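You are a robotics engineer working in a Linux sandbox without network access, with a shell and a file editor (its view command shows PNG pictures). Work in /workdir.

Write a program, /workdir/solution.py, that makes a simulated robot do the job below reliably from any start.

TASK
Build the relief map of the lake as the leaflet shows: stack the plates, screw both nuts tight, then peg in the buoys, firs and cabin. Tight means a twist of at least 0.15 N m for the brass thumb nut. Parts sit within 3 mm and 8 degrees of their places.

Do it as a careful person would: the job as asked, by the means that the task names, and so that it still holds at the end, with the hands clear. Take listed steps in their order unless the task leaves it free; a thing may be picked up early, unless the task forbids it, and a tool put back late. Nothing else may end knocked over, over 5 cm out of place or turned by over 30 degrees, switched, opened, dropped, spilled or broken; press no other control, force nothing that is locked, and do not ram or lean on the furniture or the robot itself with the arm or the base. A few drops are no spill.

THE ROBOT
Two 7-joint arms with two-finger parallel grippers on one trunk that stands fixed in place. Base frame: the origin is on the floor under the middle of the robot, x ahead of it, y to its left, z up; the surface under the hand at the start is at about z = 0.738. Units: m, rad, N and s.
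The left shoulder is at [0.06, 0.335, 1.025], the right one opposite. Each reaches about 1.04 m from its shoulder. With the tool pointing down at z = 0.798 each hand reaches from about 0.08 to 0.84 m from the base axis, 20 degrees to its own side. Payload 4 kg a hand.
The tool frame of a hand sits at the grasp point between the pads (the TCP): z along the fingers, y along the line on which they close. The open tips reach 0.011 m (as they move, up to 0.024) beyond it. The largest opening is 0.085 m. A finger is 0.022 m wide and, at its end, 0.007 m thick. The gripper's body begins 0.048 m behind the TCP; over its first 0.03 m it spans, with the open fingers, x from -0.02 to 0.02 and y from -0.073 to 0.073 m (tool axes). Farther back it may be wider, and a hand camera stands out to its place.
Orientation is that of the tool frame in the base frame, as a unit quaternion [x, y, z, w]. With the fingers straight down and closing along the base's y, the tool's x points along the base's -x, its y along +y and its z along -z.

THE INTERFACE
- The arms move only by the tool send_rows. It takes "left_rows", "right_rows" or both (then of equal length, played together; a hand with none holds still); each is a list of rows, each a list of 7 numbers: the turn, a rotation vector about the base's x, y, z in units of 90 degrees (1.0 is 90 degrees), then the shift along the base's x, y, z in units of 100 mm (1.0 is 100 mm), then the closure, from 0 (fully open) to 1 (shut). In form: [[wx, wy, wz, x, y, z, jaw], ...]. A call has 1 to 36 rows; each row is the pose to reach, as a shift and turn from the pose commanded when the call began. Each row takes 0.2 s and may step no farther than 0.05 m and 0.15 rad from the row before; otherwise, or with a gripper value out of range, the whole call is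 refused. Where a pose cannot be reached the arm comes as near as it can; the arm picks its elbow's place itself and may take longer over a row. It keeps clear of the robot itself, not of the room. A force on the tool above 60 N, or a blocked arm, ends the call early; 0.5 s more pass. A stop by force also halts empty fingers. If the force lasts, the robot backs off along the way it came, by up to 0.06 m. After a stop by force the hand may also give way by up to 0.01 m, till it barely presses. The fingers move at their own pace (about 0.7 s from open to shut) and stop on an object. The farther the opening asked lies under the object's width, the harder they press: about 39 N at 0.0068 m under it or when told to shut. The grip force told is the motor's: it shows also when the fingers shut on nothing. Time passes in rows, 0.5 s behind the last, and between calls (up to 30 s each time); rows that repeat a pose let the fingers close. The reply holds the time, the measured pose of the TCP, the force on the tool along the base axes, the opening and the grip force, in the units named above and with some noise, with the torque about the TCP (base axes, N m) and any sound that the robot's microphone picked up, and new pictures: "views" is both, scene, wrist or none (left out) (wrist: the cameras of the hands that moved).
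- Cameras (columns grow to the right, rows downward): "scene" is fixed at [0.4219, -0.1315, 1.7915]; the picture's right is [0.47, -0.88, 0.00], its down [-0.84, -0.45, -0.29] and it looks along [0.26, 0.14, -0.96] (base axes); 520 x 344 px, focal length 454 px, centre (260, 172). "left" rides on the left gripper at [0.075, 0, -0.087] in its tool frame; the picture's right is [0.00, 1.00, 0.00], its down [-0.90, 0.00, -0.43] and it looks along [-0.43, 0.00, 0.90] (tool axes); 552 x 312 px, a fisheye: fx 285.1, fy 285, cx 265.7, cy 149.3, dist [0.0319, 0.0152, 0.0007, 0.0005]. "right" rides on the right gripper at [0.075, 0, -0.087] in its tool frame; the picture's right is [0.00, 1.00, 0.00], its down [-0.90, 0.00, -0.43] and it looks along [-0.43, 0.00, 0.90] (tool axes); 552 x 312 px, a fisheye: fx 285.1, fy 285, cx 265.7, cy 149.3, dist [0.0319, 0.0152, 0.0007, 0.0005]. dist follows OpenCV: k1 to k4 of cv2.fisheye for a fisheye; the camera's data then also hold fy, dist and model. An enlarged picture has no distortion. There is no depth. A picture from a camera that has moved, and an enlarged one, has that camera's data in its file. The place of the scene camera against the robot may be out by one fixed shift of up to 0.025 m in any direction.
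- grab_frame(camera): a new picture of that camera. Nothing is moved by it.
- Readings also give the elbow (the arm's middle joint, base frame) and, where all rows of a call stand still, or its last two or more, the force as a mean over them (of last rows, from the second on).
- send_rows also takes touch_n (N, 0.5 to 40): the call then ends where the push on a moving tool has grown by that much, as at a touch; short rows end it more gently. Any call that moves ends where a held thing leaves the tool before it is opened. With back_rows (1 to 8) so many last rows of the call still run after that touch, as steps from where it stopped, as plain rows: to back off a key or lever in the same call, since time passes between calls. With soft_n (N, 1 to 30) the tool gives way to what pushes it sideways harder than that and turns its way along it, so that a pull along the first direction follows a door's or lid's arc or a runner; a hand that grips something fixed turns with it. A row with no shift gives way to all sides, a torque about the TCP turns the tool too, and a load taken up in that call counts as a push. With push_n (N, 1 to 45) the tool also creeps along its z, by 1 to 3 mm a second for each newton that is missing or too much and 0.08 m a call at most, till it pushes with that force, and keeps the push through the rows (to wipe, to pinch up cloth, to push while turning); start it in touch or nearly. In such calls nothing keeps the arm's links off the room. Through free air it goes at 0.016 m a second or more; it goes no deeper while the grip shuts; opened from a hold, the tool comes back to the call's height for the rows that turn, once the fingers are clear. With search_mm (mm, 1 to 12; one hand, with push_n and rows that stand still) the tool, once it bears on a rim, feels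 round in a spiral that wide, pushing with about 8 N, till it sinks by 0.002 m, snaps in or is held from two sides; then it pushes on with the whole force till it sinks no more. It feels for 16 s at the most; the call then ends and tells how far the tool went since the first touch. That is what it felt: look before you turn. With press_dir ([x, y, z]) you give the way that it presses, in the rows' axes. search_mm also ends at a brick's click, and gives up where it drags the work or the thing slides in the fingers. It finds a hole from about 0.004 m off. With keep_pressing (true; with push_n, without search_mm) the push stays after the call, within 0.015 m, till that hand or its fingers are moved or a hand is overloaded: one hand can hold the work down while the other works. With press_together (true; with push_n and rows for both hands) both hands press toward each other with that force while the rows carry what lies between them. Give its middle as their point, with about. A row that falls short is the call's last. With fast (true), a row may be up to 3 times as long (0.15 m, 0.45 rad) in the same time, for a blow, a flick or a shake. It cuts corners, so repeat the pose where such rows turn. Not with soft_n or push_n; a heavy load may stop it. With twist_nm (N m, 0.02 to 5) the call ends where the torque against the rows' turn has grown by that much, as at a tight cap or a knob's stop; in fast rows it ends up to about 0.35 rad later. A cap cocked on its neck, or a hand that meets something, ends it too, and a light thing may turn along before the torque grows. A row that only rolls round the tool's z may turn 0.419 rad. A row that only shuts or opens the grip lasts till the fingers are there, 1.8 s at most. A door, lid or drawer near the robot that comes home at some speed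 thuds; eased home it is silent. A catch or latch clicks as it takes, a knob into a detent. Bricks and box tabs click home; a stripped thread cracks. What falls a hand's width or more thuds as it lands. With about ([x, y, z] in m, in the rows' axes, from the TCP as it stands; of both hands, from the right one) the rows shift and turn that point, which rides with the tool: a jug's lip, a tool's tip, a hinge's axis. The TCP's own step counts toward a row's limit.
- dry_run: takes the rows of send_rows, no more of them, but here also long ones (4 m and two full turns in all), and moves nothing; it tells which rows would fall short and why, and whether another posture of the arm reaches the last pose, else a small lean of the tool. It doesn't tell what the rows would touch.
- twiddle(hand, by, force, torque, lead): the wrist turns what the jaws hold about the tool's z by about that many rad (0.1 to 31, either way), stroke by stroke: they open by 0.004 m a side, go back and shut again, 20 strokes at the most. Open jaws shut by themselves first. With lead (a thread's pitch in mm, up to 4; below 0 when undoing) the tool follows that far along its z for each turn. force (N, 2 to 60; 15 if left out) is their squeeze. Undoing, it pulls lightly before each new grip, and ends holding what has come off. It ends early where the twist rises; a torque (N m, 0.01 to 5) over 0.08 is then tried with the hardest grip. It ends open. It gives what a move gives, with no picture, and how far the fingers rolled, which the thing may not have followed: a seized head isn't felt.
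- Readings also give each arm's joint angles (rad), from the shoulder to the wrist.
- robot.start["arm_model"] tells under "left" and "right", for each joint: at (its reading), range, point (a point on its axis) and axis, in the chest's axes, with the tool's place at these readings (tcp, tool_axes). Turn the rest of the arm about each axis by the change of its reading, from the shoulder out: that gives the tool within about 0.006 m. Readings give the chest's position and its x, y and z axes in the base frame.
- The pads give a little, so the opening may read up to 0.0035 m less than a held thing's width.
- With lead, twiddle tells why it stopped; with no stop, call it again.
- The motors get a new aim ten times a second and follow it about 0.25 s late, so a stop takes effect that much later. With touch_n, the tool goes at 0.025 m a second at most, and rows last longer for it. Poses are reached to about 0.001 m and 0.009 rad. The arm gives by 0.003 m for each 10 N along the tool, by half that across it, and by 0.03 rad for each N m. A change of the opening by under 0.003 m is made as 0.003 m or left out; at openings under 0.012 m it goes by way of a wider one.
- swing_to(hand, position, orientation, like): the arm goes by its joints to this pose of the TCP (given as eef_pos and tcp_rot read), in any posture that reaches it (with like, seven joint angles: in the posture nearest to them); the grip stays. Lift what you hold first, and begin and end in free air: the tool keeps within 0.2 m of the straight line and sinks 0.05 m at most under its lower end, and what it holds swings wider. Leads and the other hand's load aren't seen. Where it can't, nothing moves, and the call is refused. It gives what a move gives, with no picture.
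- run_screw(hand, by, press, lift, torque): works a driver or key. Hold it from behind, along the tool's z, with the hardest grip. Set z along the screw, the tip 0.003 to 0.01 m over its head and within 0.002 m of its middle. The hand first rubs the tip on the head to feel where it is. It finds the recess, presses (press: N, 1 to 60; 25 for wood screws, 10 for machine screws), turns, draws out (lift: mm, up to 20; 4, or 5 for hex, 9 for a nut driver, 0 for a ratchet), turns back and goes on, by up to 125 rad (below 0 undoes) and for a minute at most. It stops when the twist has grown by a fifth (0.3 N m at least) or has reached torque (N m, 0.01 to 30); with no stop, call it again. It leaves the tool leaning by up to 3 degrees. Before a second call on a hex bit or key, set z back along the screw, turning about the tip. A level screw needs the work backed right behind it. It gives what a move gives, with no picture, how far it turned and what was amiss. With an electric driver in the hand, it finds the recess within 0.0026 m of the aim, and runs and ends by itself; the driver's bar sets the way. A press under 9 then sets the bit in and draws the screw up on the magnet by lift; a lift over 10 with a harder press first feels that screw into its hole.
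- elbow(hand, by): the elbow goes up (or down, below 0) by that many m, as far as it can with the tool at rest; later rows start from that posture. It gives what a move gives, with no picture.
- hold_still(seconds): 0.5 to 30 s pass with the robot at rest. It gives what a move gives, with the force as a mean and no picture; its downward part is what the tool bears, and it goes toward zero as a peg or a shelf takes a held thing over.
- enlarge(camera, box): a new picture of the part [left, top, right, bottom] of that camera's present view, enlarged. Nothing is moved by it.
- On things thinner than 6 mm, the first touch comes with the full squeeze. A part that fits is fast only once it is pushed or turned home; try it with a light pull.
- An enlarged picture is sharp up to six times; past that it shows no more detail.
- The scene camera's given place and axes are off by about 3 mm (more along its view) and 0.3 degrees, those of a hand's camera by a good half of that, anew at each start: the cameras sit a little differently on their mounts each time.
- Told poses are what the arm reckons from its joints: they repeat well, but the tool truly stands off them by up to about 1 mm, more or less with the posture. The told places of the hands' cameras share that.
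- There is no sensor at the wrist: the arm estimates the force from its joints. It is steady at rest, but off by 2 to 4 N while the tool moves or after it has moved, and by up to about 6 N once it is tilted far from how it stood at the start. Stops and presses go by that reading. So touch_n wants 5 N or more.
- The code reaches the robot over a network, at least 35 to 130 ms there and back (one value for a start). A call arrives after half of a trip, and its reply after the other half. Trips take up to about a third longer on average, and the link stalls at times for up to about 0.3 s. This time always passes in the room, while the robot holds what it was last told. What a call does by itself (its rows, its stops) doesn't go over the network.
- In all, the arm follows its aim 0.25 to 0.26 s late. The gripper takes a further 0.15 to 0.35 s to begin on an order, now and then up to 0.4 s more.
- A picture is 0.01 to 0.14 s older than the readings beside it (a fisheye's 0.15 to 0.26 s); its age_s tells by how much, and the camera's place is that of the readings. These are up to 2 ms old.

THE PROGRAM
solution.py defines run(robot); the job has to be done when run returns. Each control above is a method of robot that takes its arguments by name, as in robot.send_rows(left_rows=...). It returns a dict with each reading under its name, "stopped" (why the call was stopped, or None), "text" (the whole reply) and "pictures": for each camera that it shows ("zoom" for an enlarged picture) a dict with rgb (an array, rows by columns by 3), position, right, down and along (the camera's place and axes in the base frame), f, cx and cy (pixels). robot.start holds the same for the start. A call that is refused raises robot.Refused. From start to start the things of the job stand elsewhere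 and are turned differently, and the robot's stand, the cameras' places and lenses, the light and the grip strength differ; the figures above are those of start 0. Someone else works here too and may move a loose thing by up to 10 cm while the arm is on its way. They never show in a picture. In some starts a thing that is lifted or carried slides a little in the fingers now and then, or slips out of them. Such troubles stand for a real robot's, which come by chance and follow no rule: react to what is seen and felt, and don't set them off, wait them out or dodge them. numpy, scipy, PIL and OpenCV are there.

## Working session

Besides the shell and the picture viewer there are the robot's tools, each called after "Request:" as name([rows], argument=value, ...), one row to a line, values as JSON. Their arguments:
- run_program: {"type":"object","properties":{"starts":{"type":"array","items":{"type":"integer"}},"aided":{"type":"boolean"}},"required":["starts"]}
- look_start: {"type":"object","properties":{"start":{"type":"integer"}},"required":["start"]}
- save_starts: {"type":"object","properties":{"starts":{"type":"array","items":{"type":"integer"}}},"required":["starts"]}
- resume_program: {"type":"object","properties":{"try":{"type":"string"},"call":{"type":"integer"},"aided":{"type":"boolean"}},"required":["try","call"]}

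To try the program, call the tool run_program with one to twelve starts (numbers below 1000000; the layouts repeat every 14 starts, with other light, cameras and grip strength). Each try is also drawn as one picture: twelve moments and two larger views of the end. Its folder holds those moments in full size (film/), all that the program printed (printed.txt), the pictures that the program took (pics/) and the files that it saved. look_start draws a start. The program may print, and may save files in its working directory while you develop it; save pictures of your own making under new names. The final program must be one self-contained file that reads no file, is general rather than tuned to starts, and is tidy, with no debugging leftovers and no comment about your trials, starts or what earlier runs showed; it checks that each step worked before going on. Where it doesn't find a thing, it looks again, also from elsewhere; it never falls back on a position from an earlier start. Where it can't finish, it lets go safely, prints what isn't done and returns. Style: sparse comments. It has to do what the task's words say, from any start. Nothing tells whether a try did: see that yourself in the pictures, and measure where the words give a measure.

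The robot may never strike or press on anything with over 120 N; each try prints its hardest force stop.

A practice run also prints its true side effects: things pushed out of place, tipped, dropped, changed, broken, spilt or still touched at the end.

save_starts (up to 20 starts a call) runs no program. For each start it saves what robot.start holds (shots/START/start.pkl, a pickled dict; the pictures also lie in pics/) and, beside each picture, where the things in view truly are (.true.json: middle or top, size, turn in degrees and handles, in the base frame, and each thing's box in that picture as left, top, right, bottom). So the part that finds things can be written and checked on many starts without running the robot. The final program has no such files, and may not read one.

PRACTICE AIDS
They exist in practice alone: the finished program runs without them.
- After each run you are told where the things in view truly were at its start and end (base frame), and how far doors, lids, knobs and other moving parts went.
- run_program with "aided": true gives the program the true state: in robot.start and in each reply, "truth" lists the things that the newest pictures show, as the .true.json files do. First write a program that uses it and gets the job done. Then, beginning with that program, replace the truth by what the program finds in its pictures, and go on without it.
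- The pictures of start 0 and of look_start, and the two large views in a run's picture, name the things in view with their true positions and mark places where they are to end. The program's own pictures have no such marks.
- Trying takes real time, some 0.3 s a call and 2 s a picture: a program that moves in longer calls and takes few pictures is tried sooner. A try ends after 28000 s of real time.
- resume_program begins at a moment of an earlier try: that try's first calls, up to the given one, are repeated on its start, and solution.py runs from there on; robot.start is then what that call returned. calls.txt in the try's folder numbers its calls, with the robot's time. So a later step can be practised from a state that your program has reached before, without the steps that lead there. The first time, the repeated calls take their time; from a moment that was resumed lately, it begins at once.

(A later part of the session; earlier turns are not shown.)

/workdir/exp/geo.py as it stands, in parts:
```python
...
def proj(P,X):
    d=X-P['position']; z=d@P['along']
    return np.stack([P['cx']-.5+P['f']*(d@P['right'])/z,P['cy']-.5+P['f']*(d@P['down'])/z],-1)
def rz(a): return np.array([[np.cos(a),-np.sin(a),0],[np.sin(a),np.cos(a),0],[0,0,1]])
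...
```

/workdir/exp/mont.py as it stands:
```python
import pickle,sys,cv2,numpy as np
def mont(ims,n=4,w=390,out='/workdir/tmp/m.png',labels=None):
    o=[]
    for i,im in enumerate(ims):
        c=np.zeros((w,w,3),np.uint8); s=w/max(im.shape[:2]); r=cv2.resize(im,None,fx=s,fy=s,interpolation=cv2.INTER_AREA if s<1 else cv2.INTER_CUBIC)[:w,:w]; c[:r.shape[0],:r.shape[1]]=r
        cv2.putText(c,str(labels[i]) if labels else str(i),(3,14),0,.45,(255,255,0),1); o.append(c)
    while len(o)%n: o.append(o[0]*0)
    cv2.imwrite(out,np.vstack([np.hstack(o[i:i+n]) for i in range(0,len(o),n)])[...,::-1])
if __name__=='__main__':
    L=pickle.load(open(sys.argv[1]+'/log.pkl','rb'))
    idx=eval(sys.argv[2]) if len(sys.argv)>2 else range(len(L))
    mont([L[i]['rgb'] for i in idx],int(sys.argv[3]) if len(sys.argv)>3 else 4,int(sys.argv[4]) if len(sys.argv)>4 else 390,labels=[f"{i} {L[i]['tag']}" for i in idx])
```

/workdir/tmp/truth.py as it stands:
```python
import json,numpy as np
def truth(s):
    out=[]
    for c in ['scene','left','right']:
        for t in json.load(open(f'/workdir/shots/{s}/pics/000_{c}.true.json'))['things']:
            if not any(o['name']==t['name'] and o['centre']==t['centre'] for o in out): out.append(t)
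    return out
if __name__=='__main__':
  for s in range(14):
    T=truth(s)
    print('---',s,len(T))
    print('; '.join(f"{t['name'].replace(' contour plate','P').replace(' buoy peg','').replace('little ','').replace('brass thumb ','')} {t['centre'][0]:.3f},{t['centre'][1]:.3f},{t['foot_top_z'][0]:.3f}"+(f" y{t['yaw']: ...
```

Request:
run_program(starts=[0,1,2,3,4,5,6,8,10,11,12,13], aided=true)

```text
start 0: the program ran to its end; ended at 52 s after 38 calls; force stops 0; side effects: none; picture: runs/006_start0/film.png
truly, at the start (base frame, m): purple contour plate middle [0.766, 0.263, 0.741], turned -93.0 degrees; blue contour plate middle [0.593, -0.233, 0.741], turned -89.0 degrees; teal contour plate middle [0.529, 0.28, 0.741], turned -78.0 degrees; green contour plate middle [0.766, -0.238, 0.741], turned -91.0 degrees; red buoy peg middle [0.827, 0.2, 0.763], turned 18.0 degrees; red buoy peg middle [0.534, -0.228, 0.763], turned 159.0 degrees; yellow buoy peg middle [0.741, -0.25, 0.755], turned -12.0 degrees; yellow buoy peg middle [0.587, -0.306, 0.763], turned 55.0 degrees; white buoy peg middle [0.646, 0.104, 0.755], turned 138.0 degrees; white buoy peg middle [0.608, 0.026, 0.743], turned -106.0 degrees; little fir middle [0.57, 0.324, 0.765], turned -88.0 degrees; little fir middle [0.499, -0.107, 0.757], turned -160.0 degrees; little fir middle [0.674, -0.106, 0.757], turned -1.0 degrees; little cabin middle [0.459, -0.152, 0.751], turned 30.0 degrees; brass thumb nut middle [0.712, -0.397, 0.744], turned -166.0 degrees; brass thumb nut middle [0.642, -0.39, 0.744], turned 160.0 degrees
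truly, at the end (base frame, m): purple contour plate middle [0.766, 0.263, 0.741], turned -93.0 degrees; blue contour plate middle [0.593, -0.233, 0.741], turned -89.0 degrees; teal contour plate middle [0.529, 0.28, 0.741], turned -78.0 degrees; green contour plate middle [0.766, -0.238, 0.741], turned -91.0 degrees; red buoy peg middle [0.827, 0.2, 0.763], turned 18.0 degrees; red buoy peg middle [0.534, -0.228, 0.763], turned 159.0 degrees; yellow buoy peg middle [0.741, -0.25, 0.755], turned -12.0 degrees; yellow buoy peg middle [0.587, -0.306, 0.763], turned 55.0 degrees; white buoy peg middle [0.646, 0.104, 0.755], turned 138.0 degrees; white buoy peg middle [0.608, 0.026, 0.743], turned -106.0 degrees; little fir middle [0.57, 0.324, 0.765], turned -88.0 degrees; little fir middle [0.499, -0.107, 0.757], turned -160.0 degrees; little fir middle [0.674, -0.106, 0.757], turned -1.0 degrees; little cabin middle [0.459, -0.152, 0.751], turned 30.0 degrees; brass thumb nut middle [0.712, -0.397, 0.744], turned -166.0 degrees; brass thumb nut middle [0.642, -0.39, 0.744], turned 160.0 degrees
50.185951709747314

start 1: the program ran to its end; ended at 40 s after 30 calls; force stops 0; side effects: none; picture: runs/006_start1/film.png
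truly, at the start (base frame, m): purple contour plate middle [0.773, 0.362, 0.746], turned -94.0 degrees; blue contour plate middle [0.455, -0.16, 0.746], turned 17.0 degrees; teal contour plate middle [0.536, 0.373, 0.746], turned -102.0 degrees; green contour plate middle [0.766, -0.132, 0.746], turned -79.0 degrees; red buoy peg middle [0.827, 0.122, 0.759], turned -87.0 degrees; red buoy peg middle [0.537, 0.364, 0.748], turned -177.0 degrees; yellow buoy peg middle [0.631, 0.316, 0.748], turned -95.0 degrees; yellow buoy peg middle [0.831, -0.205, 0.767], turned -88.0 degrees; white buoy peg middle [0.573, 0.243, 0.748], turned 161.0 degrees; white buoy peg middle [0.581, 0.303, 0.767], turned -172.0 degrees; little fir middle [0.623, 0.109, 0.761], turned -56.0 degrees; little fir middle [0.621, -0.097, 0.761], turned -121.0 degrees; little fir middle [0.633, -0.034, 0.761], turned 80.0 degrees; little cabin middle [0.516, -0.143, 0.763], turned -106.0 degrees; brass thumb nut middle [0.674, -0.325, 0.749], turned -103.0 degrees; brass thumb nut middle [0.617, -0.295, 0.749], turned -115.0 degrees
truly, at the end (base frame, m): purple contour plate middle [0.773, 0.362, 0.746], turned -94.0 degrees; blue contour plate middle [0.455, -0.16, 0.746], turned 17.0 degrees; teal contour plate middle [0.536, 0.373, 0.746], turned -102.0 degrees; green contour plate middle [0.766, -0.132, 0.746], turned -79.0 degrees; red buoy peg middle [0.827, 0.122, 0.759], turned -87.0 degrees; red buoy peg middle [0.537, 0.364, 0.748], turned -177.0 degrees; yellow buoy peg middle [0.631, 0.316, 0.748], turned -95.0 degrees; yellow buoy peg middle [0.831, -0.205, 0.767], turned -88.0 degrees; white buoy peg middle [0.573, 0.243, 0.748], turned 161.0 degrees; white buoy peg middle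 [0.581, 0.303, 0.767], turned -172.0 degrees; little fir middle [0.623, 0.109, 0.761], turned -56.0 degrees; little fir middle [0.621, -0.097, 0.761], turned -121.0 degrees; little fir middle [0.633, -0.034, 0.761], turned 80.0 degrees; little cabin middle [0.516, -0.143, 0.763], turned -106.0 degrees; brass thumb nut middle [0.674, -0.325, 0.749], turned -103.0 degrees; brass thumb nut middle [0.617, -0.295, 0.749], turned -115.0 degrees
40.57888698577881

start 2: the program ran to its end; ended at 39 s after 30 calls; force stops 0; side effects: none; picture: runs/006_start2/film.png
truly, at the start (base frame, m): purple contour plate middle [0.765, 0.38, 0.748], turned -93.0 degrees; blue contour plate middle [0.558, -0.143, 0.748], turned -62.0 degrees; teal contour plate middle [0.456, 0.39, 0.748], turned -112.0 degrees; green contour plate middle [0.762, -0.125, 0.748], turned -92.0 degrees; red buoy peg middle [0.708, 0.457, 0.769], turned 108.0 degrees; red buoy peg middle [0.616, -0.222, 0.769], turned 72.0 degrees; yellow buoy peg middle [0.77, -0.048, 0.769], turned 60.0 degrees; yellow buoy peg middle [0.624, 0.058, 0.761], turned 148.0 degrees; white buoy peg middle [0.668, 0.261, 0.761], turned -52.0 degrees; white buoy peg middle [0.935, 0.406, 0.761], turned -50.0 degrees; little fir middle [0.672, -0.147, 0.752], turned -55.0 degrees; little fir middle [0.515, 0.033, 0.77], turned -50.0 degrees; little fir middle [0.614, 0.387, 0.763], turned -126.0 degrees; little cabin middle [0.709, 0.343, 0.765], turned -6.0 degrees; brass thumb nut middle [0.668, -0.303, 0.751], turned -89.0 degrees; brass thumb nut middle [0.453, -0.309, 0.751], turned 44.0 degrees
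truly, at the end (base frame, m): purple contour plate middle [0.765, 0.38, 0.748], turned -93.0 degrees; blue contour plate middle [0.558, -0.143, 0.748], turned -62.0 degrees; teal contour plate middle [0.456, 0.39, 0.748], turned -112.0 degrees; green contour plate middle [0.762, -0.125, 0.748], turned -92.0 degrees; red buoy peg middle [0.708, 0.457, 0.769], turned 108.0 degrees; red buoy peg middle [0.616, -0.222, 0.769], turned 72.0 degrees; yellow buoy peg middle [0.77, -0.048, 0.769], turned 60.0 degrees; yellow buoy peg middle [0.624, 0.058, 0.761], turned 148.0 degrees; white buoy peg middle [0.668, 0.261, 0.761], turned -52.0 degrees; white buoy peg middle [0.935, 0.406, 0.761], turned -50.0 degrees; little fir middle [0.672, -0.147, 0.752], turned -55.0 degrees; little fir middle [0.515, 0.033, 0.77], turned -50.0 degrees; little fir middle [0.614, 0.387, 0.763], turned -126.0 degrees; little cabin middle [0.709, 0.343, 0.765], turned -6.0 degrees; brass thumb nut middle [0.668, -0.303, 0.751], turned -89.0 degrees; brass thumb nut middle [0.453, -0.309, 0.751], turned 44.0 degrees
33.78178310394287

start 3: the program ran to its end; ended at 38 s after 30 calls; force stops 0; side effects: none; picture: runs/006_start3/film.png
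truly, at the start (base frame, m): purple contour plate middle [0.803, 0.321, 0.742], turned -110.0 degrees; blue contour plate middle [0.529, -0.215, 0.742], turned -90.0 degrees; teal contour plate middle [0.612, 0.286, 0.742], turned -93.0 degrees; green contour plate middle [0.739, -0.197, 0.742], turned -96.0 degrees; red buoy peg middle [0.46, -0.202, 0.763], turned -173.0 degrees; red buoy peg middle [0.628, -0.133, 0.755], turned -177.0 degrees; yellow buoy peg middle [0.607, 0.267, 0.755], turned 115.0 degrees; yellow buoy peg middle [0.747, 0.316, 0.763], turned 170.0 degrees; white buoy peg middle [0.707, -0.1, 0.763], turned 83.0 degrees; white buoy peg middle [0.712, 0.273, 0.763], turned 126.0 degrees; little fir middle [0.44, 0.207, 0.757], turned 7.0 degrees; little fir middle [0.488, 0.091, 0.757], turned 61.0 degrees; little fir middle [0.475, 0.138, 0.757], turned -10.0 degrees; little cabin middle [0.445, -0.045, 0.751], turned 41.0 degrees; brass thumb nut middle [0.69, -0.385, 0.745], turned 129.0 degrees; brass thumb nut middle [0.57, -0.35, 0.745], turned 92.0 degrees
truly, at the end (base frame, m): purple contour plate middle [0.803, 0.321, 0.742], turned -110.0 degrees; blue contour plate middle [0.529, -0.215, 0.742], turned -90.0 degrees; teal contour plate middle [0.612, 0.286, 0.742], turned -93.0 degrees; green contour plate middle [0.739, -0.197, 0.742], turned -96.0 degrees; red buoy peg middle [0.46, -0.202, 0.763], turned -173.0 degrees; red buoy peg middle [0.628, -0.133, 0.755], turned -177.0 degrees; yellow buoy peg middle [0.607, 0.267, 0.755], turned 115.0 degrees; yellow buoy peg middle [0.747, 0.316, 0.763], turned 170.0 degrees; white buoy peg middle [0.707, -0.1, 0.763], turned 83.0 degrees; white buoy peg middle [0.712, 0.273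, 0.763], turned 126.0 degrees; little fir middle [0.44, 0.207, 0.757], turned 7.0 degrees; little fir middle [0.488, 0.091, 0.757], turned 61.0 degrees; little fir middle [0.475, 0.138, 0.757], turned -10.0 degrees; little cabin middle [0.445, -0.045, 0.751], turned 41.0 degrees; brass thumb nut middle [0.69, -0.385, 0.745], turned 129.0 degrees; brass thumb nut middle [0.57, -0.35, 0.745], turned 92.0 degrees
40.716681718826294

start 4: the program ran to its end; ended at 39 s after 30 calls; force stops 0; side effects: none; picture: runs/006_start4/film.png
truly, at the start (base frame, m): purple contour plate middle [0.734, 0.444, 0.738], turned -84.0 degrees; blue contour plate middle [0.473, -0.063, 0.738], turned -126.0 degrees; teal contour plate middle [0.505, 0.508, 0.738], turned -44.0 degrees; green contour plate middle [0.732, -0.077, 0.738], turned -81.0 degrees; red buoy peg middle [0.754, 0.373, 0.759], turned -109.0 degrees; red buoy peg middle [0.794, 0.394, 0.759], turned -23.0 degrees; yellow buoy peg middle [0.463, 0.453, 0.759], turned -94.0 degrees; yellow buoy peg middle [0.485, 0.139, 0.751], turned -176.0 degrees; white buoy peg middle [0.431, 0.079, 0.751], turned -151.0 degrees; white buoy peg middle [0.535, 0.418, 0.759], turned -172.0 degrees; little fir middle [0.458, -0.103, 0.761], turned -32.0 degrees; little fir middle [0.766, 0.074, 0.753], turned -93.0 degrees; little fir middle [0.655, -0.215, 0.753], turned -158.0 degrees; little cabin middle [0.425, 0.236, 0.747], turned 149.0 degrees; brass thumb nut middle [0.823, -0.227, 0.741], turned 133.0 degrees; brass thumb nut middle [0.754, -0.225, 0.741], turned 91.0 degrees
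truly, at the end (base frame, m): purple contour plate middle [0.734, 0.444, 0.738], turned -84.0 degrees; blue contour plate middle [0.473, -0.063, 0.738], turned -126.0 degrees; teal contour plate middle [0.505, 0.508, 0.738], turned -44.0 degrees; green contour plate middle [0.732, -0.077, 0.738], turned -81.0 degrees; red buoy peg middle [0.754, 0.373, 0.759], turned -109.0 degrees; red buoy peg middle [0.794, 0.394, 0.759], turned -23.0 degrees; yellow buoy peg middle [0.463, 0.453, 0.759], turned -94.0 degrees; yellow buoy peg middle [0.485, 0.139, 0.751], turned -176.0 degrees; white buoy peg middle [0.431, 0.079, 0.751], turned -151.0 degrees; white buoy peg middle [0.535, 0.418, 0.759], turned -172.0 degrees; little fir middle [0.458, -0.103, 0.761], turned -32.0 degrees; little fir middle [0.655, -0.215, 0.753], turned -158.0 degrees; little cabin middle [0.425, 0.236, 0.747], turned 149.0 degrees; brass thumb nut middle [0.823, -0.227, 0.741], turned 133.0 degrees; brass thumb nut middle [0.754, -0.225, 0.741], turned 91.0 degrees; peg board middle [0.562, 0.203, 0.741], turned -85.0 degrees
34.418452978134155

start 5: the program ran to its end; ended at 39 s after 30 calls; force stops 0; side effects: none; picture: runs/006_start5/film.png
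truly, at the start (base frame, m): purple contour plate middle [0.75, 0.365, 0.738], turned -93.0 degrees; blue contour plate middle [0.527, -0.169, 0.738], turned -63.0 degrees; teal contour plate middle [0.527, 0.376, 0.738], turned 90.0 degrees; green contour plate middle [0.723, -0.135, 0.738], turned -92.0 degrees; red buoy peg middle [0.539, 0.226, 0.751], turned -149.0 degrees; red buoy peg middle [0.648, 0.356, 0.751], turned 106.0 degrees; yellow buoy peg middle [0.493, -0.139, 0.759], turned 57.0 degrees; yellow buoy peg middle [0.795, -0.062, 0.759], turned -50.0 degrees; white buoy peg middle [0.834, -0.067, 0.751], turned -160.0 degrees; white buoy peg middle [0.727, -0.035, 0.759], turned -7.0 degrees; little fir middle [0.64, 0.463, 0.753], turned 128.0 degrees; little fir middle [0.511, -0.218, 0.761], turned -15.0 degrees; little fir middle [0.711, 0.372, 0.761], turned 137.0 degrees; little cabin middle [0.72, 0.31, 0.755], turned -123.0 degrees; brass thumb nut middle [0.758, -0.3, 0.741], turned 140.0 degrees; brass thumb nut middle [0.558, -0.327, 0.741], turned -85.0 degrees
truly, at the end (base frame, m): purple contour plate middle [0.75, 0.365, 0.738], turned -93.0 degrees; blue contour plate middle [0.527, -0.169, 0.738], turned -63.0 degrees; teal contour plate middle [0.527, 0.376, 0.738], turned 90.0 degrees; green contour plate middle [0.723, -0.135, 0.738], turned -92.0 degrees; red buoy peg middle [0.539, 0.226, 0.751], turned -149.0 degrees; red buoy peg middle [0.648, 0.356, 0.751], turned 106.0 degrees; yellow buoy peg middle [0.493, -0.139, 0.759], turned 57.0 degrees; white buoy peg middle [0.727, -0.035, 0.759], turned -7.0 degrees; little fir middle [0.64, 0.463, 0.753], turned 128.0 degrees; little fir middle [0.511, -0.218, 0.761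], turned -15.0 degrees; little fir middle [0.711, 0.372, 0.761], turned 137.0 degrees; little cabin middle [0.72, 0.31, 0.755], turned -123.0 degrees; brass thumb nut middle [0.758, -0.3, 0.741], turned 140.0 degrees; brass thumb nut middle [0.558, -0.327, 0.741], turned -85.0 degrees; peg board middle [0.548, 0.086, 0.741], turned -88.0 degrees; walnut base board middle [0.713, 0.091, 0.76], turned -88.0 degrees
38.065163373947144

start 6: the program ran to its end; ended at 40 s after 30 calls; force stops 0; side effects: none; picture: runs/006_start6/film.png
truly, at the start (base frame, m): purple contour plate middle [0.773, 0.389, 0.75], turned -87.0 degrees; blue contour plate middle [0.565, -0.111, 0.75], turned -89.0 degrees; teal contour plate middle [0.556, 0.382, 0.75], turned -87.0 degrees; green contour plate middle [0.735, -0.117, 0.75], turned -87.0 degrees; red buoy peg middle [0.601, 0.473, 0.771], turned 18.0 degrees; red buoy peg middle [0.766, 0.257, 0.763], turned -115.0 degrees; yellow buoy peg middle [0.393, 0.254, 0.763], turned 37.0 degrees; white buoy peg middle [0.709, -0.292, 0.763], turned -178.0 degrees; white buoy peg middle [0.662, 0.418, 0.763], turned 147.0 degrees; little fir middle [0.82, 0.033, 0.765], turned -69.0 degrees; little fir middle [0.455, -0.201, 0.753], turned 116.0 degrees; little fir middle [0.623, -0.244, 0.765], turned 88.0 degrees; little cabin middle [0.751, 0.47, 0.767], turned 166.0 degrees; brass thumb nut middle [0.845, -0.176, 0.753], turned 101.0 degrees; brass thumb nut middle [0.712, -0.334, 0.753], turned 112.0 degrees; peg board middle [0.548, 0.122, 0.753], turned -88.0 degrees
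truly, at the end (base frame, m): purple contour plate middle [0.773, 0.389, 0.75], turned -87.0 degrees; blue contour plate middle [0.565, -0.111, 0.75], turned -89.0 degrees; teal contour plate middle [0.556, 0.382, 0.75], turned -87.0 degrees; green contour plate middle [0.735, -0.117, 0.75], turned -87.0 degrees; red buoy peg middle [0.601, 0.473, 0.771], turned 18.0 degrees; red buoy peg middle [0.766, 0.257, 0.763], turned -115.0 degrees; yellow buoy peg middle [0.393, 0.254, 0.763], turned 37.0 degrees; white buoy peg middle [0.709, -0.292, 0.763], turned -178.0 degrees; white buoy peg middle [0.662, 0.418, 0.763], turned 147.0 degrees; little fir middle [0.82, 0.033, 0.765], turned -69.0 degrees; little fir middle [0.455, -0.201, 0.753], turned 116.0 degrees; little fir middle [0.623, -0.244, 0.765], turned 88.0 degrees; little cabin middle [0.751, 0.47, 0.767], turned 166.0 degrees; brass thumb nut middle [0.845, -0.176, 0.753], turned 101.0 degrees; brass thumb nut middle [0.712, -0.334, 0.753], turned 112.0 degrees; peg board middle [0.548, 0.122, 0.753], turned -88.0 degrees
38.676445960998535

start 8: the program ran to its end; ended at 40 s after 30 calls; force stops 0; side effects: none; picture: runs/006_start8/film.png
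truly, at the start (base frame, m): purple contour plate middle [0.761, 0.3, 0.747], turned -95.0 degrees; blue contour plate middle [0.558, -0.206, 0.747], turned 81.0 degrees; teal contour plate middle [0.499, 0.336, 0.747], turned -151.0 degrees; green contour plate middle [0.743, -0.207, 0.747], turned -88.0 degrees; red buoy peg middle [0.812, 0.284, 0.768], turned -107.0 degrees; red buoy peg middle [0.69, 0.175, 0.76], turned 9.0 degrees; yellow buoy peg middle [0.822, 0.227, 0.768], turned -146.0 degrees; yellow buoy peg middle [0.584, 0.189, 0.76], turned 55.0 degrees; white buoy peg middle [0.756, -0.207, 0.76], turned 125.0 degrees; white buoy peg middle [0.469, 0.195, 0.76], turned -18.0 degrees; little fir middle [0.594, -0.077, 0.762], turned -17.0 degrees; little fir middle [0.598, -0.19, 0.77], turned 120.0 degrees; little fir middle [0.666, 0.284, 0.762], turned -104.0 degrees; little cabin middle [0.398, -0.04, 0.756], turned 92.0 degrees; brass thumb nut middle [0.612, -0.344, 0.75], turned -110.0 degrees; brass thumb nut middle [0.686, -0.404, 0.75], turned -119.0 degrees
truly, at the end (base frame, m): purple contour plate middle [0.761, 0.3, 0.747], turned -95.0 degrees; blue contour plate middle [0.558, -0.206, 0.747], turned 81.0 degrees; teal contour plate middle [0.499, 0.336, 0.747], turned -151.0 degrees; green contour plate middle [0.743, -0.207, 0.747], turned -88.0 degrees; red buoy peg middle [0.812, 0.284, 0.768], turned -107.0 degrees; red buoy peg middle [0.69, 0.175, 0.76], turned 9.0 degrees; yellow buoy peg middle [0.822, 0.227, 0.768], turned -146.0 degrees; yellow buoy peg middle [0.584, 0.189, 0.76], turned 55.0 degrees; white buoy peg middle [0.756, -0.207, 0.76], turned 125.0 degrees; white buoy peg middle [0.469, 0.195, 0.76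], turned -18.0 degrees; little fir middle [0.594, -0.077, 0.762], turned -17.0 degrees; little fir middle [0.598, -0.19, 0.77], turned 120.0 degrees; little fir middle [0.666, 0.284, 0.762], turned -104.0 degrees; little cabin middle [0.398, -0.04, 0.756], turned 92.0 degrees; brass thumb nut middle [0.612, -0.344, 0.75], turned -110.0 degrees; brass thumb nut middle [0.686, -0.404, 0.75], turned -119.0 degrees
34.673540353775024

start 10: the program ran to its end; ended at 40 s after 30 calls; force stops 0; side effects: none; picture: runs/006_start10/film.png
truly, at the start (base frame, m): purple contour plate middle [0.786, 0.292, 0.75], turned -88.0 degrees; blue contour plate middle [0.572, -0.25, 0.75], turned -93.0 degrees; teal contour plate middle [0.585, 0.283, 0.75], turned -116.0 degrees; green contour plate middle [0.787, -0.286, 0.75], turned -175.0 degrees; red buoy peg middle [0.795, 0.377, 0.771], turned -16.0 degrees; red buoy peg middle [0.851, 0.047, 0.763], turned 127.0 degrees; yellow buoy peg middle [0.685, 0.256, 0.763], turned -35.0 degrees; yellow buoy peg middle [0.616, 0.259, 0.771], turned 60.0 degrees; white buoy peg middle [0.65, -0.057, 0.763], turned -148.0 degrees; white buoy peg middle [0.46, 0.245, 0.763], turned -169.0 degrees; little fir middle [0.67, 0.303, 0.773], turned 90.0 degrees; little fir middle [0.604, -0.345, 0.773], turned 180.0 degrees; little fir middle [0.464, 0.101, 0.765], turned 156.0 degrees; little cabin middle [0.661, -0.192, 0.758], turned 170.0 degrees; brass thumb nut middle [0.689, -0.453, 0.753], turned 113.0 degrees; brass thumb nut middle [0.555, -0.396, 0.753], turned -102.0 degrees
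truly, at the end (base frame, m): purple contour plate middle [0.786, 0.292, 0.75], turned -88.0 degrees; blue contour plate middle [0.572, -0.25, 0.75], turned -93.0 degrees; teal contour plate middle [0.585, 0.283, 0.75], turned -116.0 degrees; green contour plate middle [0.787, -0.286, 0.75], turned -175.0 degrees; red buoy peg middle [0.795, 0.377, 0.771], turned -16.0 degrees; red buoy peg middle [0.851, 0.047, 0.763], turned 127.0 degrees; yellow buoy peg middle [0.685, 0.256, 0.763], turned -35.0 degrees; yellow buoy peg middle [0.616, 0.259, 0.771], turned 60.0 degrees; white buoy peg middle [0.65, -0.057, 0.763], turned -148.0 degrees; white buoy peg middle [0.46, 0.245, 0.763], turned -169.0 degrees; little fir middle [0.67, 0.303, 0.773], turned 90.0 degrees; little fir middle [0.604, -0.345, 0.773], turned 180.0 degrees; little fir middle [0.464, 0.101, 0.765], turned 156.0 degrees; little cabin middle [0.661, -0.192, 0.758], turned 170.0 degrees; brass thumb nut middle [0.689, -0.453, 0.753], turned 113.0 degrees; brass thumb nut middle [0.555, -0.396, 0.753], turned -102.0 degrees
34.5592474937439

start 11: the program ran to its end; ended at 40 s after 30 calls; force stops 0; side effects: none; picture: runs/006_start11/film.png
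truly, at the start (base frame, m): purple contour plate middle [0.741, 0.312, 0.738], turned -100.0 degrees; blue contour plate middle [0.571, -0.248, 0.738], turned -89.0 degrees; teal contour plate middle [0.492, 0.258, 0.738], turned -166.0 degrees; green contour plate middle [0.732, -0.241, 0.738], turned -90.0 degrees; red buoy peg middle [0.611, -0.122, 0.74], turned -1.0 degrees; red buoy peg middle [0.503, 0.096, 0.751], turned 152.0 degrees; yellow buoy peg middle [0.621, -0.103, 0.751], turned 102.0 degrees; yellow buoy peg middle [0.605, -0.28, 0.759], turned 56.0 degrees; white buoy peg middle [0.478, 0.054, 0.751], turned -4.0 degrees; white buoy peg middle [0.578, 0.314, 0.759], turned -63.0 degrees; little fir middle [0.69, 0.275, 0.761], turned -138.0 degrees; little fir middle [0.732, -0.26, 0.741], turned 127.0 degrees; little fir middle [0.716, -0.105, 0.753], turned -149.0 degrees; little cabin middle [0.561, 0.165, 0.748], turned -119.0 degrees; brass thumb nut middle [0.442, -0.324, 0.741], turned -14.0 degrees; brass thumb nut middle [0.743, -0.489, 0.741], turned -58.0 degrees
truly, at the end (base frame, m): purple contour plate middle [0.741, 0.312, 0.738], turned -100.0 degrees; blue contour plate middle [0.571, -0.248, 0.738], turned -89.0 degrees; teal contour plate middle [0.492, 0.258, 0.738], turned -166.0 degrees; green contour plate middle [0.732, -0.241, 0.738], turned -90.0 degrees; red buoy peg middle [0.611, -0.122, 0.74], turned -1.0 degrees; red buoy peg middle [0.503, 0.096, 0.751], turned 152.0 degrees; yellow buoy peg middle [0.621, -0.103, 0.751], turned 102.0 degrees; yellow buoy peg middle [0.605, -0.28, 0.759], turned 56.0 degrees; white buoy peg middle [0.478, 0.054, 0.751], turned -4.0 degrees; white buoy peg middle [0.578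, 0.314, 0.759], turned -63.0 degrees; little fir middle [0.69, 0.275, 0.761], turned -138.0 degrees; little fir middle [0.732, -0.26, 0.741], turned 127.0 degrees; little fir middle [0.716, -0.105, 0.753], turned -149.0 degrees; little cabin middle [0.561, 0.165, 0.748], turned -119.0 degrees; brass thumb nut middle [0.442, -0.324, 0.741], turned -14.0 degrees; brass thumb nut middle [0.743, -0.489, 0.741], turned -58.0 degrees
41.154823541641235

start 12: the program ran to its end; ended at 40 s after 30 calls; force stops 0; side effects: none; picture: runs/006_start12/film.png
truly, at the start (base frame, m): purple contour plate middle [0.716, 0.424, 0.754], turned 8.0 degrees; blue contour plate middle [0.382, -0.028, 0.754], turned -89.0 degrees; teal contour plate middle [0.465, 0.474, 0.754], turned -77.0 degrees; green contour plate middle [0.75, -0.072, 0.754], turned -73.0 degrees; red buoy peg middle [0.47, 0.339, 0.767], turned -7.0 degrees; red buoy peg middle [0.613, 0.292, 0.767], turned 21.0 degrees; yellow buoy peg middle [0.639, 0.472, 0.775], turned 6.0 degrees; yellow buoy peg middle [0.717, -0.17, 0.775], turned 132.0 degrees; white buoy peg middle [0.651, 0.024, 0.767], turned 173.0 degrees; white buoy peg middle [0.69, 0.295, 0.767], turned -83.0 degrees; little fir middle [0.505, 0.381, 0.777], turned 96.0 degrees; little fir middle [0.748, -0.066, 0.769], turned 113.0 degrees; little fir middle [0.751, -0.105, 0.769], turned 105.0 degrees; little cabin middle [0.714, 0.384, 0.771], turned -39.0 degrees; brass thumb nut middle [0.704, -0.304, 0.757], turned 107.0 degrees; brass thumb nut middle [0.623, -0.015, 0.757], turned -166.0 degrees
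truly, at the end (base frame, m): purple contour plate middle [0.716, 0.424, 0.754], turned 8.0 degrees; blue contour plate middle [0.382, -0.028, 0.754], turned -89.0 degrees; teal contour plate middle [0.465, 0.474, 0.754], turned -77.0 degrees; green contour plate middle [0.75, -0.072, 0.754], turned -73.0 degrees; red buoy peg middle [0.47, 0.339, 0.767], turned -7.0 degrees; red buoy peg middle [0.613, 0.292, 0.767], turned 21.0 degrees; yellow buoy peg middle [0.639, 0.472, 0.775], turned 6.0 degrees; yellow buoy peg middle [0.717, -0.17, 0.775], turned 132.0 degrees; white buoy peg middle [0.651, 0.024, 0.767], turned 173.0 degrees; white buoy peg middle [0.69, 0.295, 0.767], turned -83.0 degrees; little fir middle [0.505, 0.381, 0.777], turned 96.0 degrees; little fir middle [0.748, -0.066, 0.769], turned 113.0 degrees; little fir middle [0.751, -0.105, 0.769], turned 105.0 degrees; little cabin middle [0.714, 0.384, 0.771], turned -39.0 degrees; brass thumb nut middle [0.704, -0.304, 0.757], turned 107.0 degrees; brass thumb nut middle [0.623, -0.015, 0.757], turned -166.0 degrees
38.805614709854126

start 13: the program ran to its end; ended at 49 s after 38 calls; force stops 0; side effects: none; picture: runs/006_start13/film.png
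truly, at the start (base frame, m): purple contour plate middle [0.767, 0.299, 0.752], turned -85.0 degrees; blue contour plate middle [0.462, -0.214, 0.752], turned -52.0 degrees; teal contour plate middle [0.44, 0.287, 0.752], turned 63.0 degrees; green contour plate middle [0.786, -0.246, 0.752], turned -79.0 degrees; red buoy peg middle [0.408, 0.312, 0.773], turned 145.0 degrees; red buoy peg middle [0.601, -0.154, 0.765], turned -119.0 degrees; yellow buoy peg middle [0.852, -0.04, 0.765], turned 141.0 degrees; yellow buoy peg middle [0.656, 0.177, 0.765], turned -112.0 degrees; white buoy peg middle [0.632, -0.225, 0.765], turned -24.0 degrees; white buoy peg middle [0.698, -0.104, 0.765], turned -89.0 degrees; little fir middle [0.454, 0.345, 0.775], turned 113.0 degrees; little fir middle [0.668, -0.168, 0.767], turned -61.0 degrees; little fir middle [0.511, 0.277, 0.775], turned 138.0 degrees; little cabin middle [0.382, 0.227, 0.769], turned -133.0 degrees; brass thumb nut middle [0.675, -0.453, 0.755], turned -68.0 degrees; brass thumb nut middle [0.663, -0.326, 0.755], turned 172.0 degrees
truly, at the end (base frame, m): purple contour plate middle [0.767, 0.299, 0.752], turned -85.0 degrees; blue contour plate middle [0.462, -0.214, 0.752], turned -52.0 degrees; teal contour plate middle [0.44, 0.287, 0.752], turned 63.0 degrees; green contour plate middle [0.786, -0.246, 0.752], turned -79.0 degrees; red buoy peg middle [0.408, 0.312, 0.773], turned 145.0 degrees; red buoy peg middle [0.601, -0.154, 0.765], turned -119.0 degrees; yellow buoy peg middle [0.852, -0.04, 0.765], turned 141.0 degrees; yellow buoy peg middle [0.656, 0.177, 0.765], turned -112.0 degrees; white buoy peg middle [0.632, -0.225, 0.765], turned -24.0 degrees; white buoy peg middle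 [0.698, -0.104, 0.765], turned -89.0 degrees; little fir middle [0.454, 0.345, 0.775], turned 113.0 degrees; little fir middle [0.668, -0.168, 0.767], turned -61.0 degrees; little fir middle [0.511, 0.277, 0.775], turned 138.0 degrees; little cabin middle [0.382, 0.227, 0.769], turned -133.0 degrees; brass thumb nut middle [0.675, -0.453, 0.755], turned -68.0 degrees; brass thumb nut middle [0.663, -0.326, 0.755], turned 172.0 degrees
48.725563049316406
```

```bash
cd /workdir; python3 exp/mont.py runs/006_start0 "[2,3,4,5,7,8,18,20]" 4 390
```

```text
(no output)
```

View /workdir/tmp/m.png

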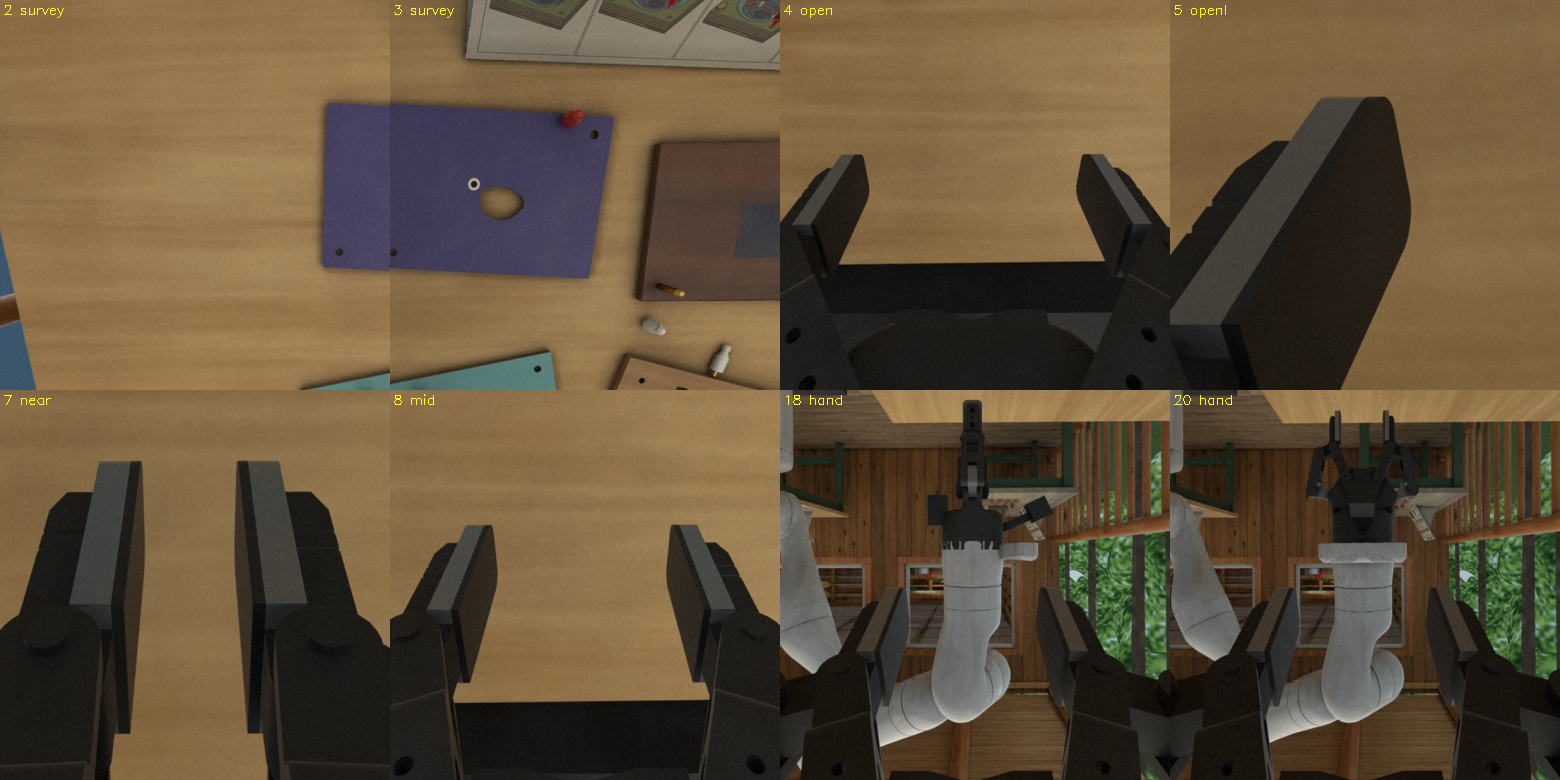

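```bash
cd /workdir; cat > exp/hand.py <<'E'
import pickle,cv2,numpy as np
from scipy.spatial.transform import Rotation as Rot
from geo import proj
L=pickle.load(open('runs/006_start0/log.pkl','rb')); L5=pickle.load(open('runs/005_start0/log.pkl','rb'))
def rect(P,ax,u0,u1,z0,z1,res,step):
    l=P['last']; p=np.array(l['right_eef_pos']); R=Rot.from_quat(l['right_tcp_rot']).as_matrix()
    U,Zz=np.meshgrid(np.arange(u0,u1,res),np.arange(z0,z1,res))
    X=p+U[...,None]/1000*R[:,ax]+Zz[...,None]/1000*R[:,2]; uv=proj(P,X).astype('f4')
    im=cv2.remap(P['rgb'],uv[...,0],uv[...,1],cv2.INTER_CUBIC); im=(255*(im/255)**.6).astype('u1')
    for u in range(u0,u1,step): x=int((u-u0)/res); im[:,x]=im[:,x]//2+[0,127,127]; cv2.putText(im,str(u),(x,10),0,.35,(255,255,0))
    for z in range(z0,z1,step): y=int((z-z0)/res); im[y]=im[y]//2+[0,127,127]; cv2.putText(im,str(z),(0,y),0,.35,(255,255,0))
    return im
a=[rect(L[19],0,-80,120,-200,40,.4,20),rect(L[21],1,-80,80,-200,40,.4,20),rect(L5[32],1,-10,80,-90,30,.2,10)]
cv2.imwrite('tmp/m.png',np.hstack(a)[...,::-1])
print([ (P['f'],P['cx'],P['cy'],np.round(P['box'])) for P in L[:9]])
E
python3 exp/hand.py
```

```text
[(638.5, 513.5, 469.2, array([ 73.,  68., 282.,  76.])), (638.5, 38.0, 469.2, array([249.,  68., 458.,  76.])), (638.5, 513.5, 469.2, array([ 73.,  68., 282.,  76.])), (638.5, 38.0, 469.2, array([249.,  68., 458.,  76.])), (423.7, 275.8, 154.6, array([103., 221., 429., 229.])), (1371.3, 825.0, -68.8, array([112., 212., 210., 220.])), (1371.3, -273.5, -68.8, array([321., 212., 419., 220.])), (1101.2, 275.8, 1.7, array([197., 214., 334., 222.])), (612.3, 275.8, 126.7, array([146., 212., 385., 220.]))]
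```

View /workdir/tmp/m.png

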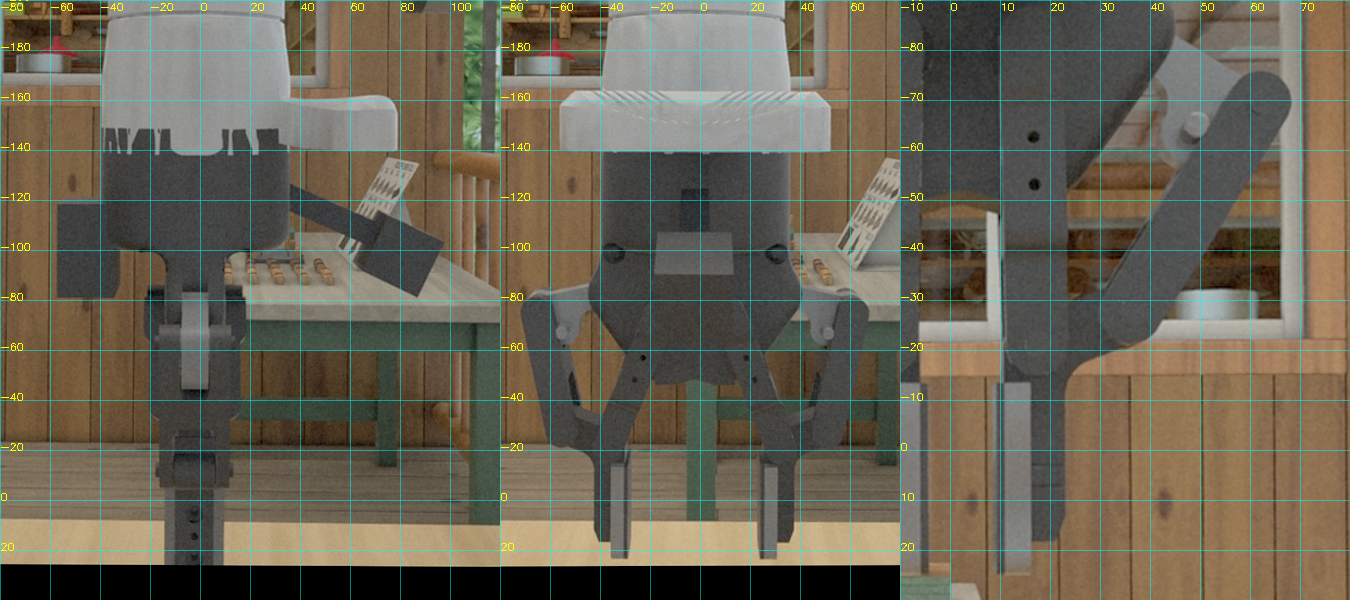

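```bash
cd /workdir
cat > exp/col.py <<'E'
import pickle,cv2,numpy as np,sys
sys.path.insert(0,'tmp')
from truth import truth
from geo import proj,rz
C={}
for s in (0,1,2,3,4,5,6,8,10,11,12,13):
    L=pickle.load(open(f'runs/006_start{s}/log.pkl','rb')); T=truth(s)
    for cam in ('left','right'):
        ref=np.median([P for P in L if P['tag']=='open' and P['cam']==cam][0]['rgb'][230:330,170:380].reshape(-1,3),0)
        print(s,cam,ref,end='; ')
        for P in L:
            if P['tag']!='survey' or P['cam']!=cam: continue
            im=cv2.GaussianBlur(P['rgb'].astype('f4'),(0,0),.8)
            def add(k,X):
                for u,v in proj(P,np.array(X)):
                    if 3<u<548 and 3<v<480: C.setdefault(k,[]).append(np.r_[im[int(v+.5),int(u+.5)],ref])
            rs=np.random.RandomState(0)
            for t in T:
                k=t['name'].replace('little ','').split()[0]; c=np.array(t['centre'])
                if 'plate' in t['name']: add(k,c+np.array([[x,y,4] for x in range(-70,71,35) for y in (-64,64)])/1000@rz(np.radians(t['yaw'])).T)
                elif k=='peg': add('rack',c+np.array([[x,0,7] for x in range(-90,91,5)])/1000@rz(np.radians(t['yaw'])).T)
                else: add(k,c+[0,0,.007 if k in('brass','cabin') else 0]+rs.uniform(-1,1,(12,3))*[1,1,0]*(.006 if k in('brass','cabin') else .002))
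            add('table',[[x,y,c[2]] for x in(.33,) for y in np.arange(-.4,.5,.03) if abs(y)>.15 and abs(y-.28)>.1])
            if s==5: add('base',[[.713+x,.091+y,.746] for x in(-.05,-.035,.03,.05) for y in np.arange(-.08,.08,.01)])
            if s==0: add('base',[[.74+x,.02+y,.75] for x in(-.05,-.035,.03,.05) for y in np.arange(-.08,.08,.01)]); add('patch',[[.734+x,.01+y,.75] for x in(-.015,0,.015) for y in np.arange(-.02,.02,.005)])
im=np.full((700,1500,3),128,np.uint8)
col=dict(purple=(150,0,200),blue=(0,0,255),teal=(0,220,220),green=(100,255,0),red=(255,0,0),yellow=(255,255,0),white=(255,255,255),fir=(0,70,0),cabin=(255,120,160),brass=(255,140,0),table=(0,0,0),base=(90,40,0),rack=(190,170,140),patch=(0,0,90))
print()
for k,v in C.items():
    v=np.array(v); l=np.log(v[:,:3]+6); r=np.log(v[:,3:]+6); l=l-(r-r[:,1:2])+np.log([166,128,79])-np.log(128)
    f=np.c_[l[:,0]-l[:,1],l[:,2]-l[:,1],l[:,1]]
    print(k,len(v),[np.round(np.percentile(f[:,i],[4,50,96]),2).tolist() for i in range(3)])
    for a,b,c in f: cv2.circle(im,(int(300+a*280),int(200-b*250)),1,col[k],-1); cv2.circle(im,(int(1050+a*280),int(650-(c-3)*250)),1,col[k],-1)
cv2.imwrite('tmp/m.png',im[...,::-1])
E
python3 exp/col.py
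```

```text
0 left [139. 111.  72.]; 0 right [161. 129.  84.]; 1 left [133. 106.  75.]; 1 right [158. 127.  86.]; 2 left [138. 108.  78.]; 2 right [161. 123.  81.]; 3 left [150. 115.  73.]; 3 right [154. 118.  76.]; 4 left [163. 130.  86.]; 4 right [203. 157.  99.]; 5 left [165. 131.  84.]; 5 right [163. 128.  81.]; 6 left [150. 126.  84.]; 6 right [155. 127.  84.]; 8 left [172. 134.  84.]; 8 right [163. 129.  83.]; 10 left [162. 127.  80.]; 10 right [177. 134.  84.]; 11 left [166. 135.  89.]; 11 right [169. 137.  90.]; 12 left [158. 122.  81.]; 12 right [176. 136.  91.]; 13 left [162. 127.  82.]; 13 right [156. 136. 100.]; 
teal 139 [[-0.33, -0.29, -0.25], [-0.15, -0.12, -0.1], [4.78, 4.92, 5.08]]
fir 384 [[-0.35, -0.29, -0.22], [-0.52, -0.44, -0.34], [3.75, 4.01, 4.27]]
purple 142 [[0.1, 0.13, 0.16], [0.19, 0.28, 0.32], [4.07, 4.23, 4.43]]
red 276 [[0.87, 1.12, 1.26], [-0.53, -0.36, -0.17], [3.48, 3.82, 4.2]]
white 288 [[0.06, 0.11, 0.15], [-0.26, -0.2, -0.16], [4.74, 5.0, 5.22]]
base 156 [[0.25, 0.31, 0.4], [-0.33, -0.26, -0.2], [3.99, 4.27, 4.57]]
patch 39 [[0.02, 0.04, 0.08], [-0.04, 0.08, 0.13], [3.83, 3.93, 4.22]]
blue 113 [[-0.26, -0.21, -0.1], [0.1, 0.18, 0.22], [4.48, 4.59, 4.8]]
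yellow 254 [[0.21, 0.27, 0.31], [-1.54, -1.33, -1.05], [4.62, 4.82, 5.03]]
cabin 166 [[0.49, 1.01, 1.09], [-0.38, -0.26, -0.21], [3.78, 3.91, 4.41]]
green 134 [[-0.1, -0.07, -0.05], [-0.6, -0.56, -0.49], [4.68, 4.82, 5.0]]
brass 308 [[0.15, 0.27, 0.3], [-0.87, -0.84, -0.7], [4.63, 5.08, 5.42]]
rack 37 [[0.3, 0.31, 0.33], [-0.51, -0.49, -0.47], [4.82, 4.86, 4.88]]
```

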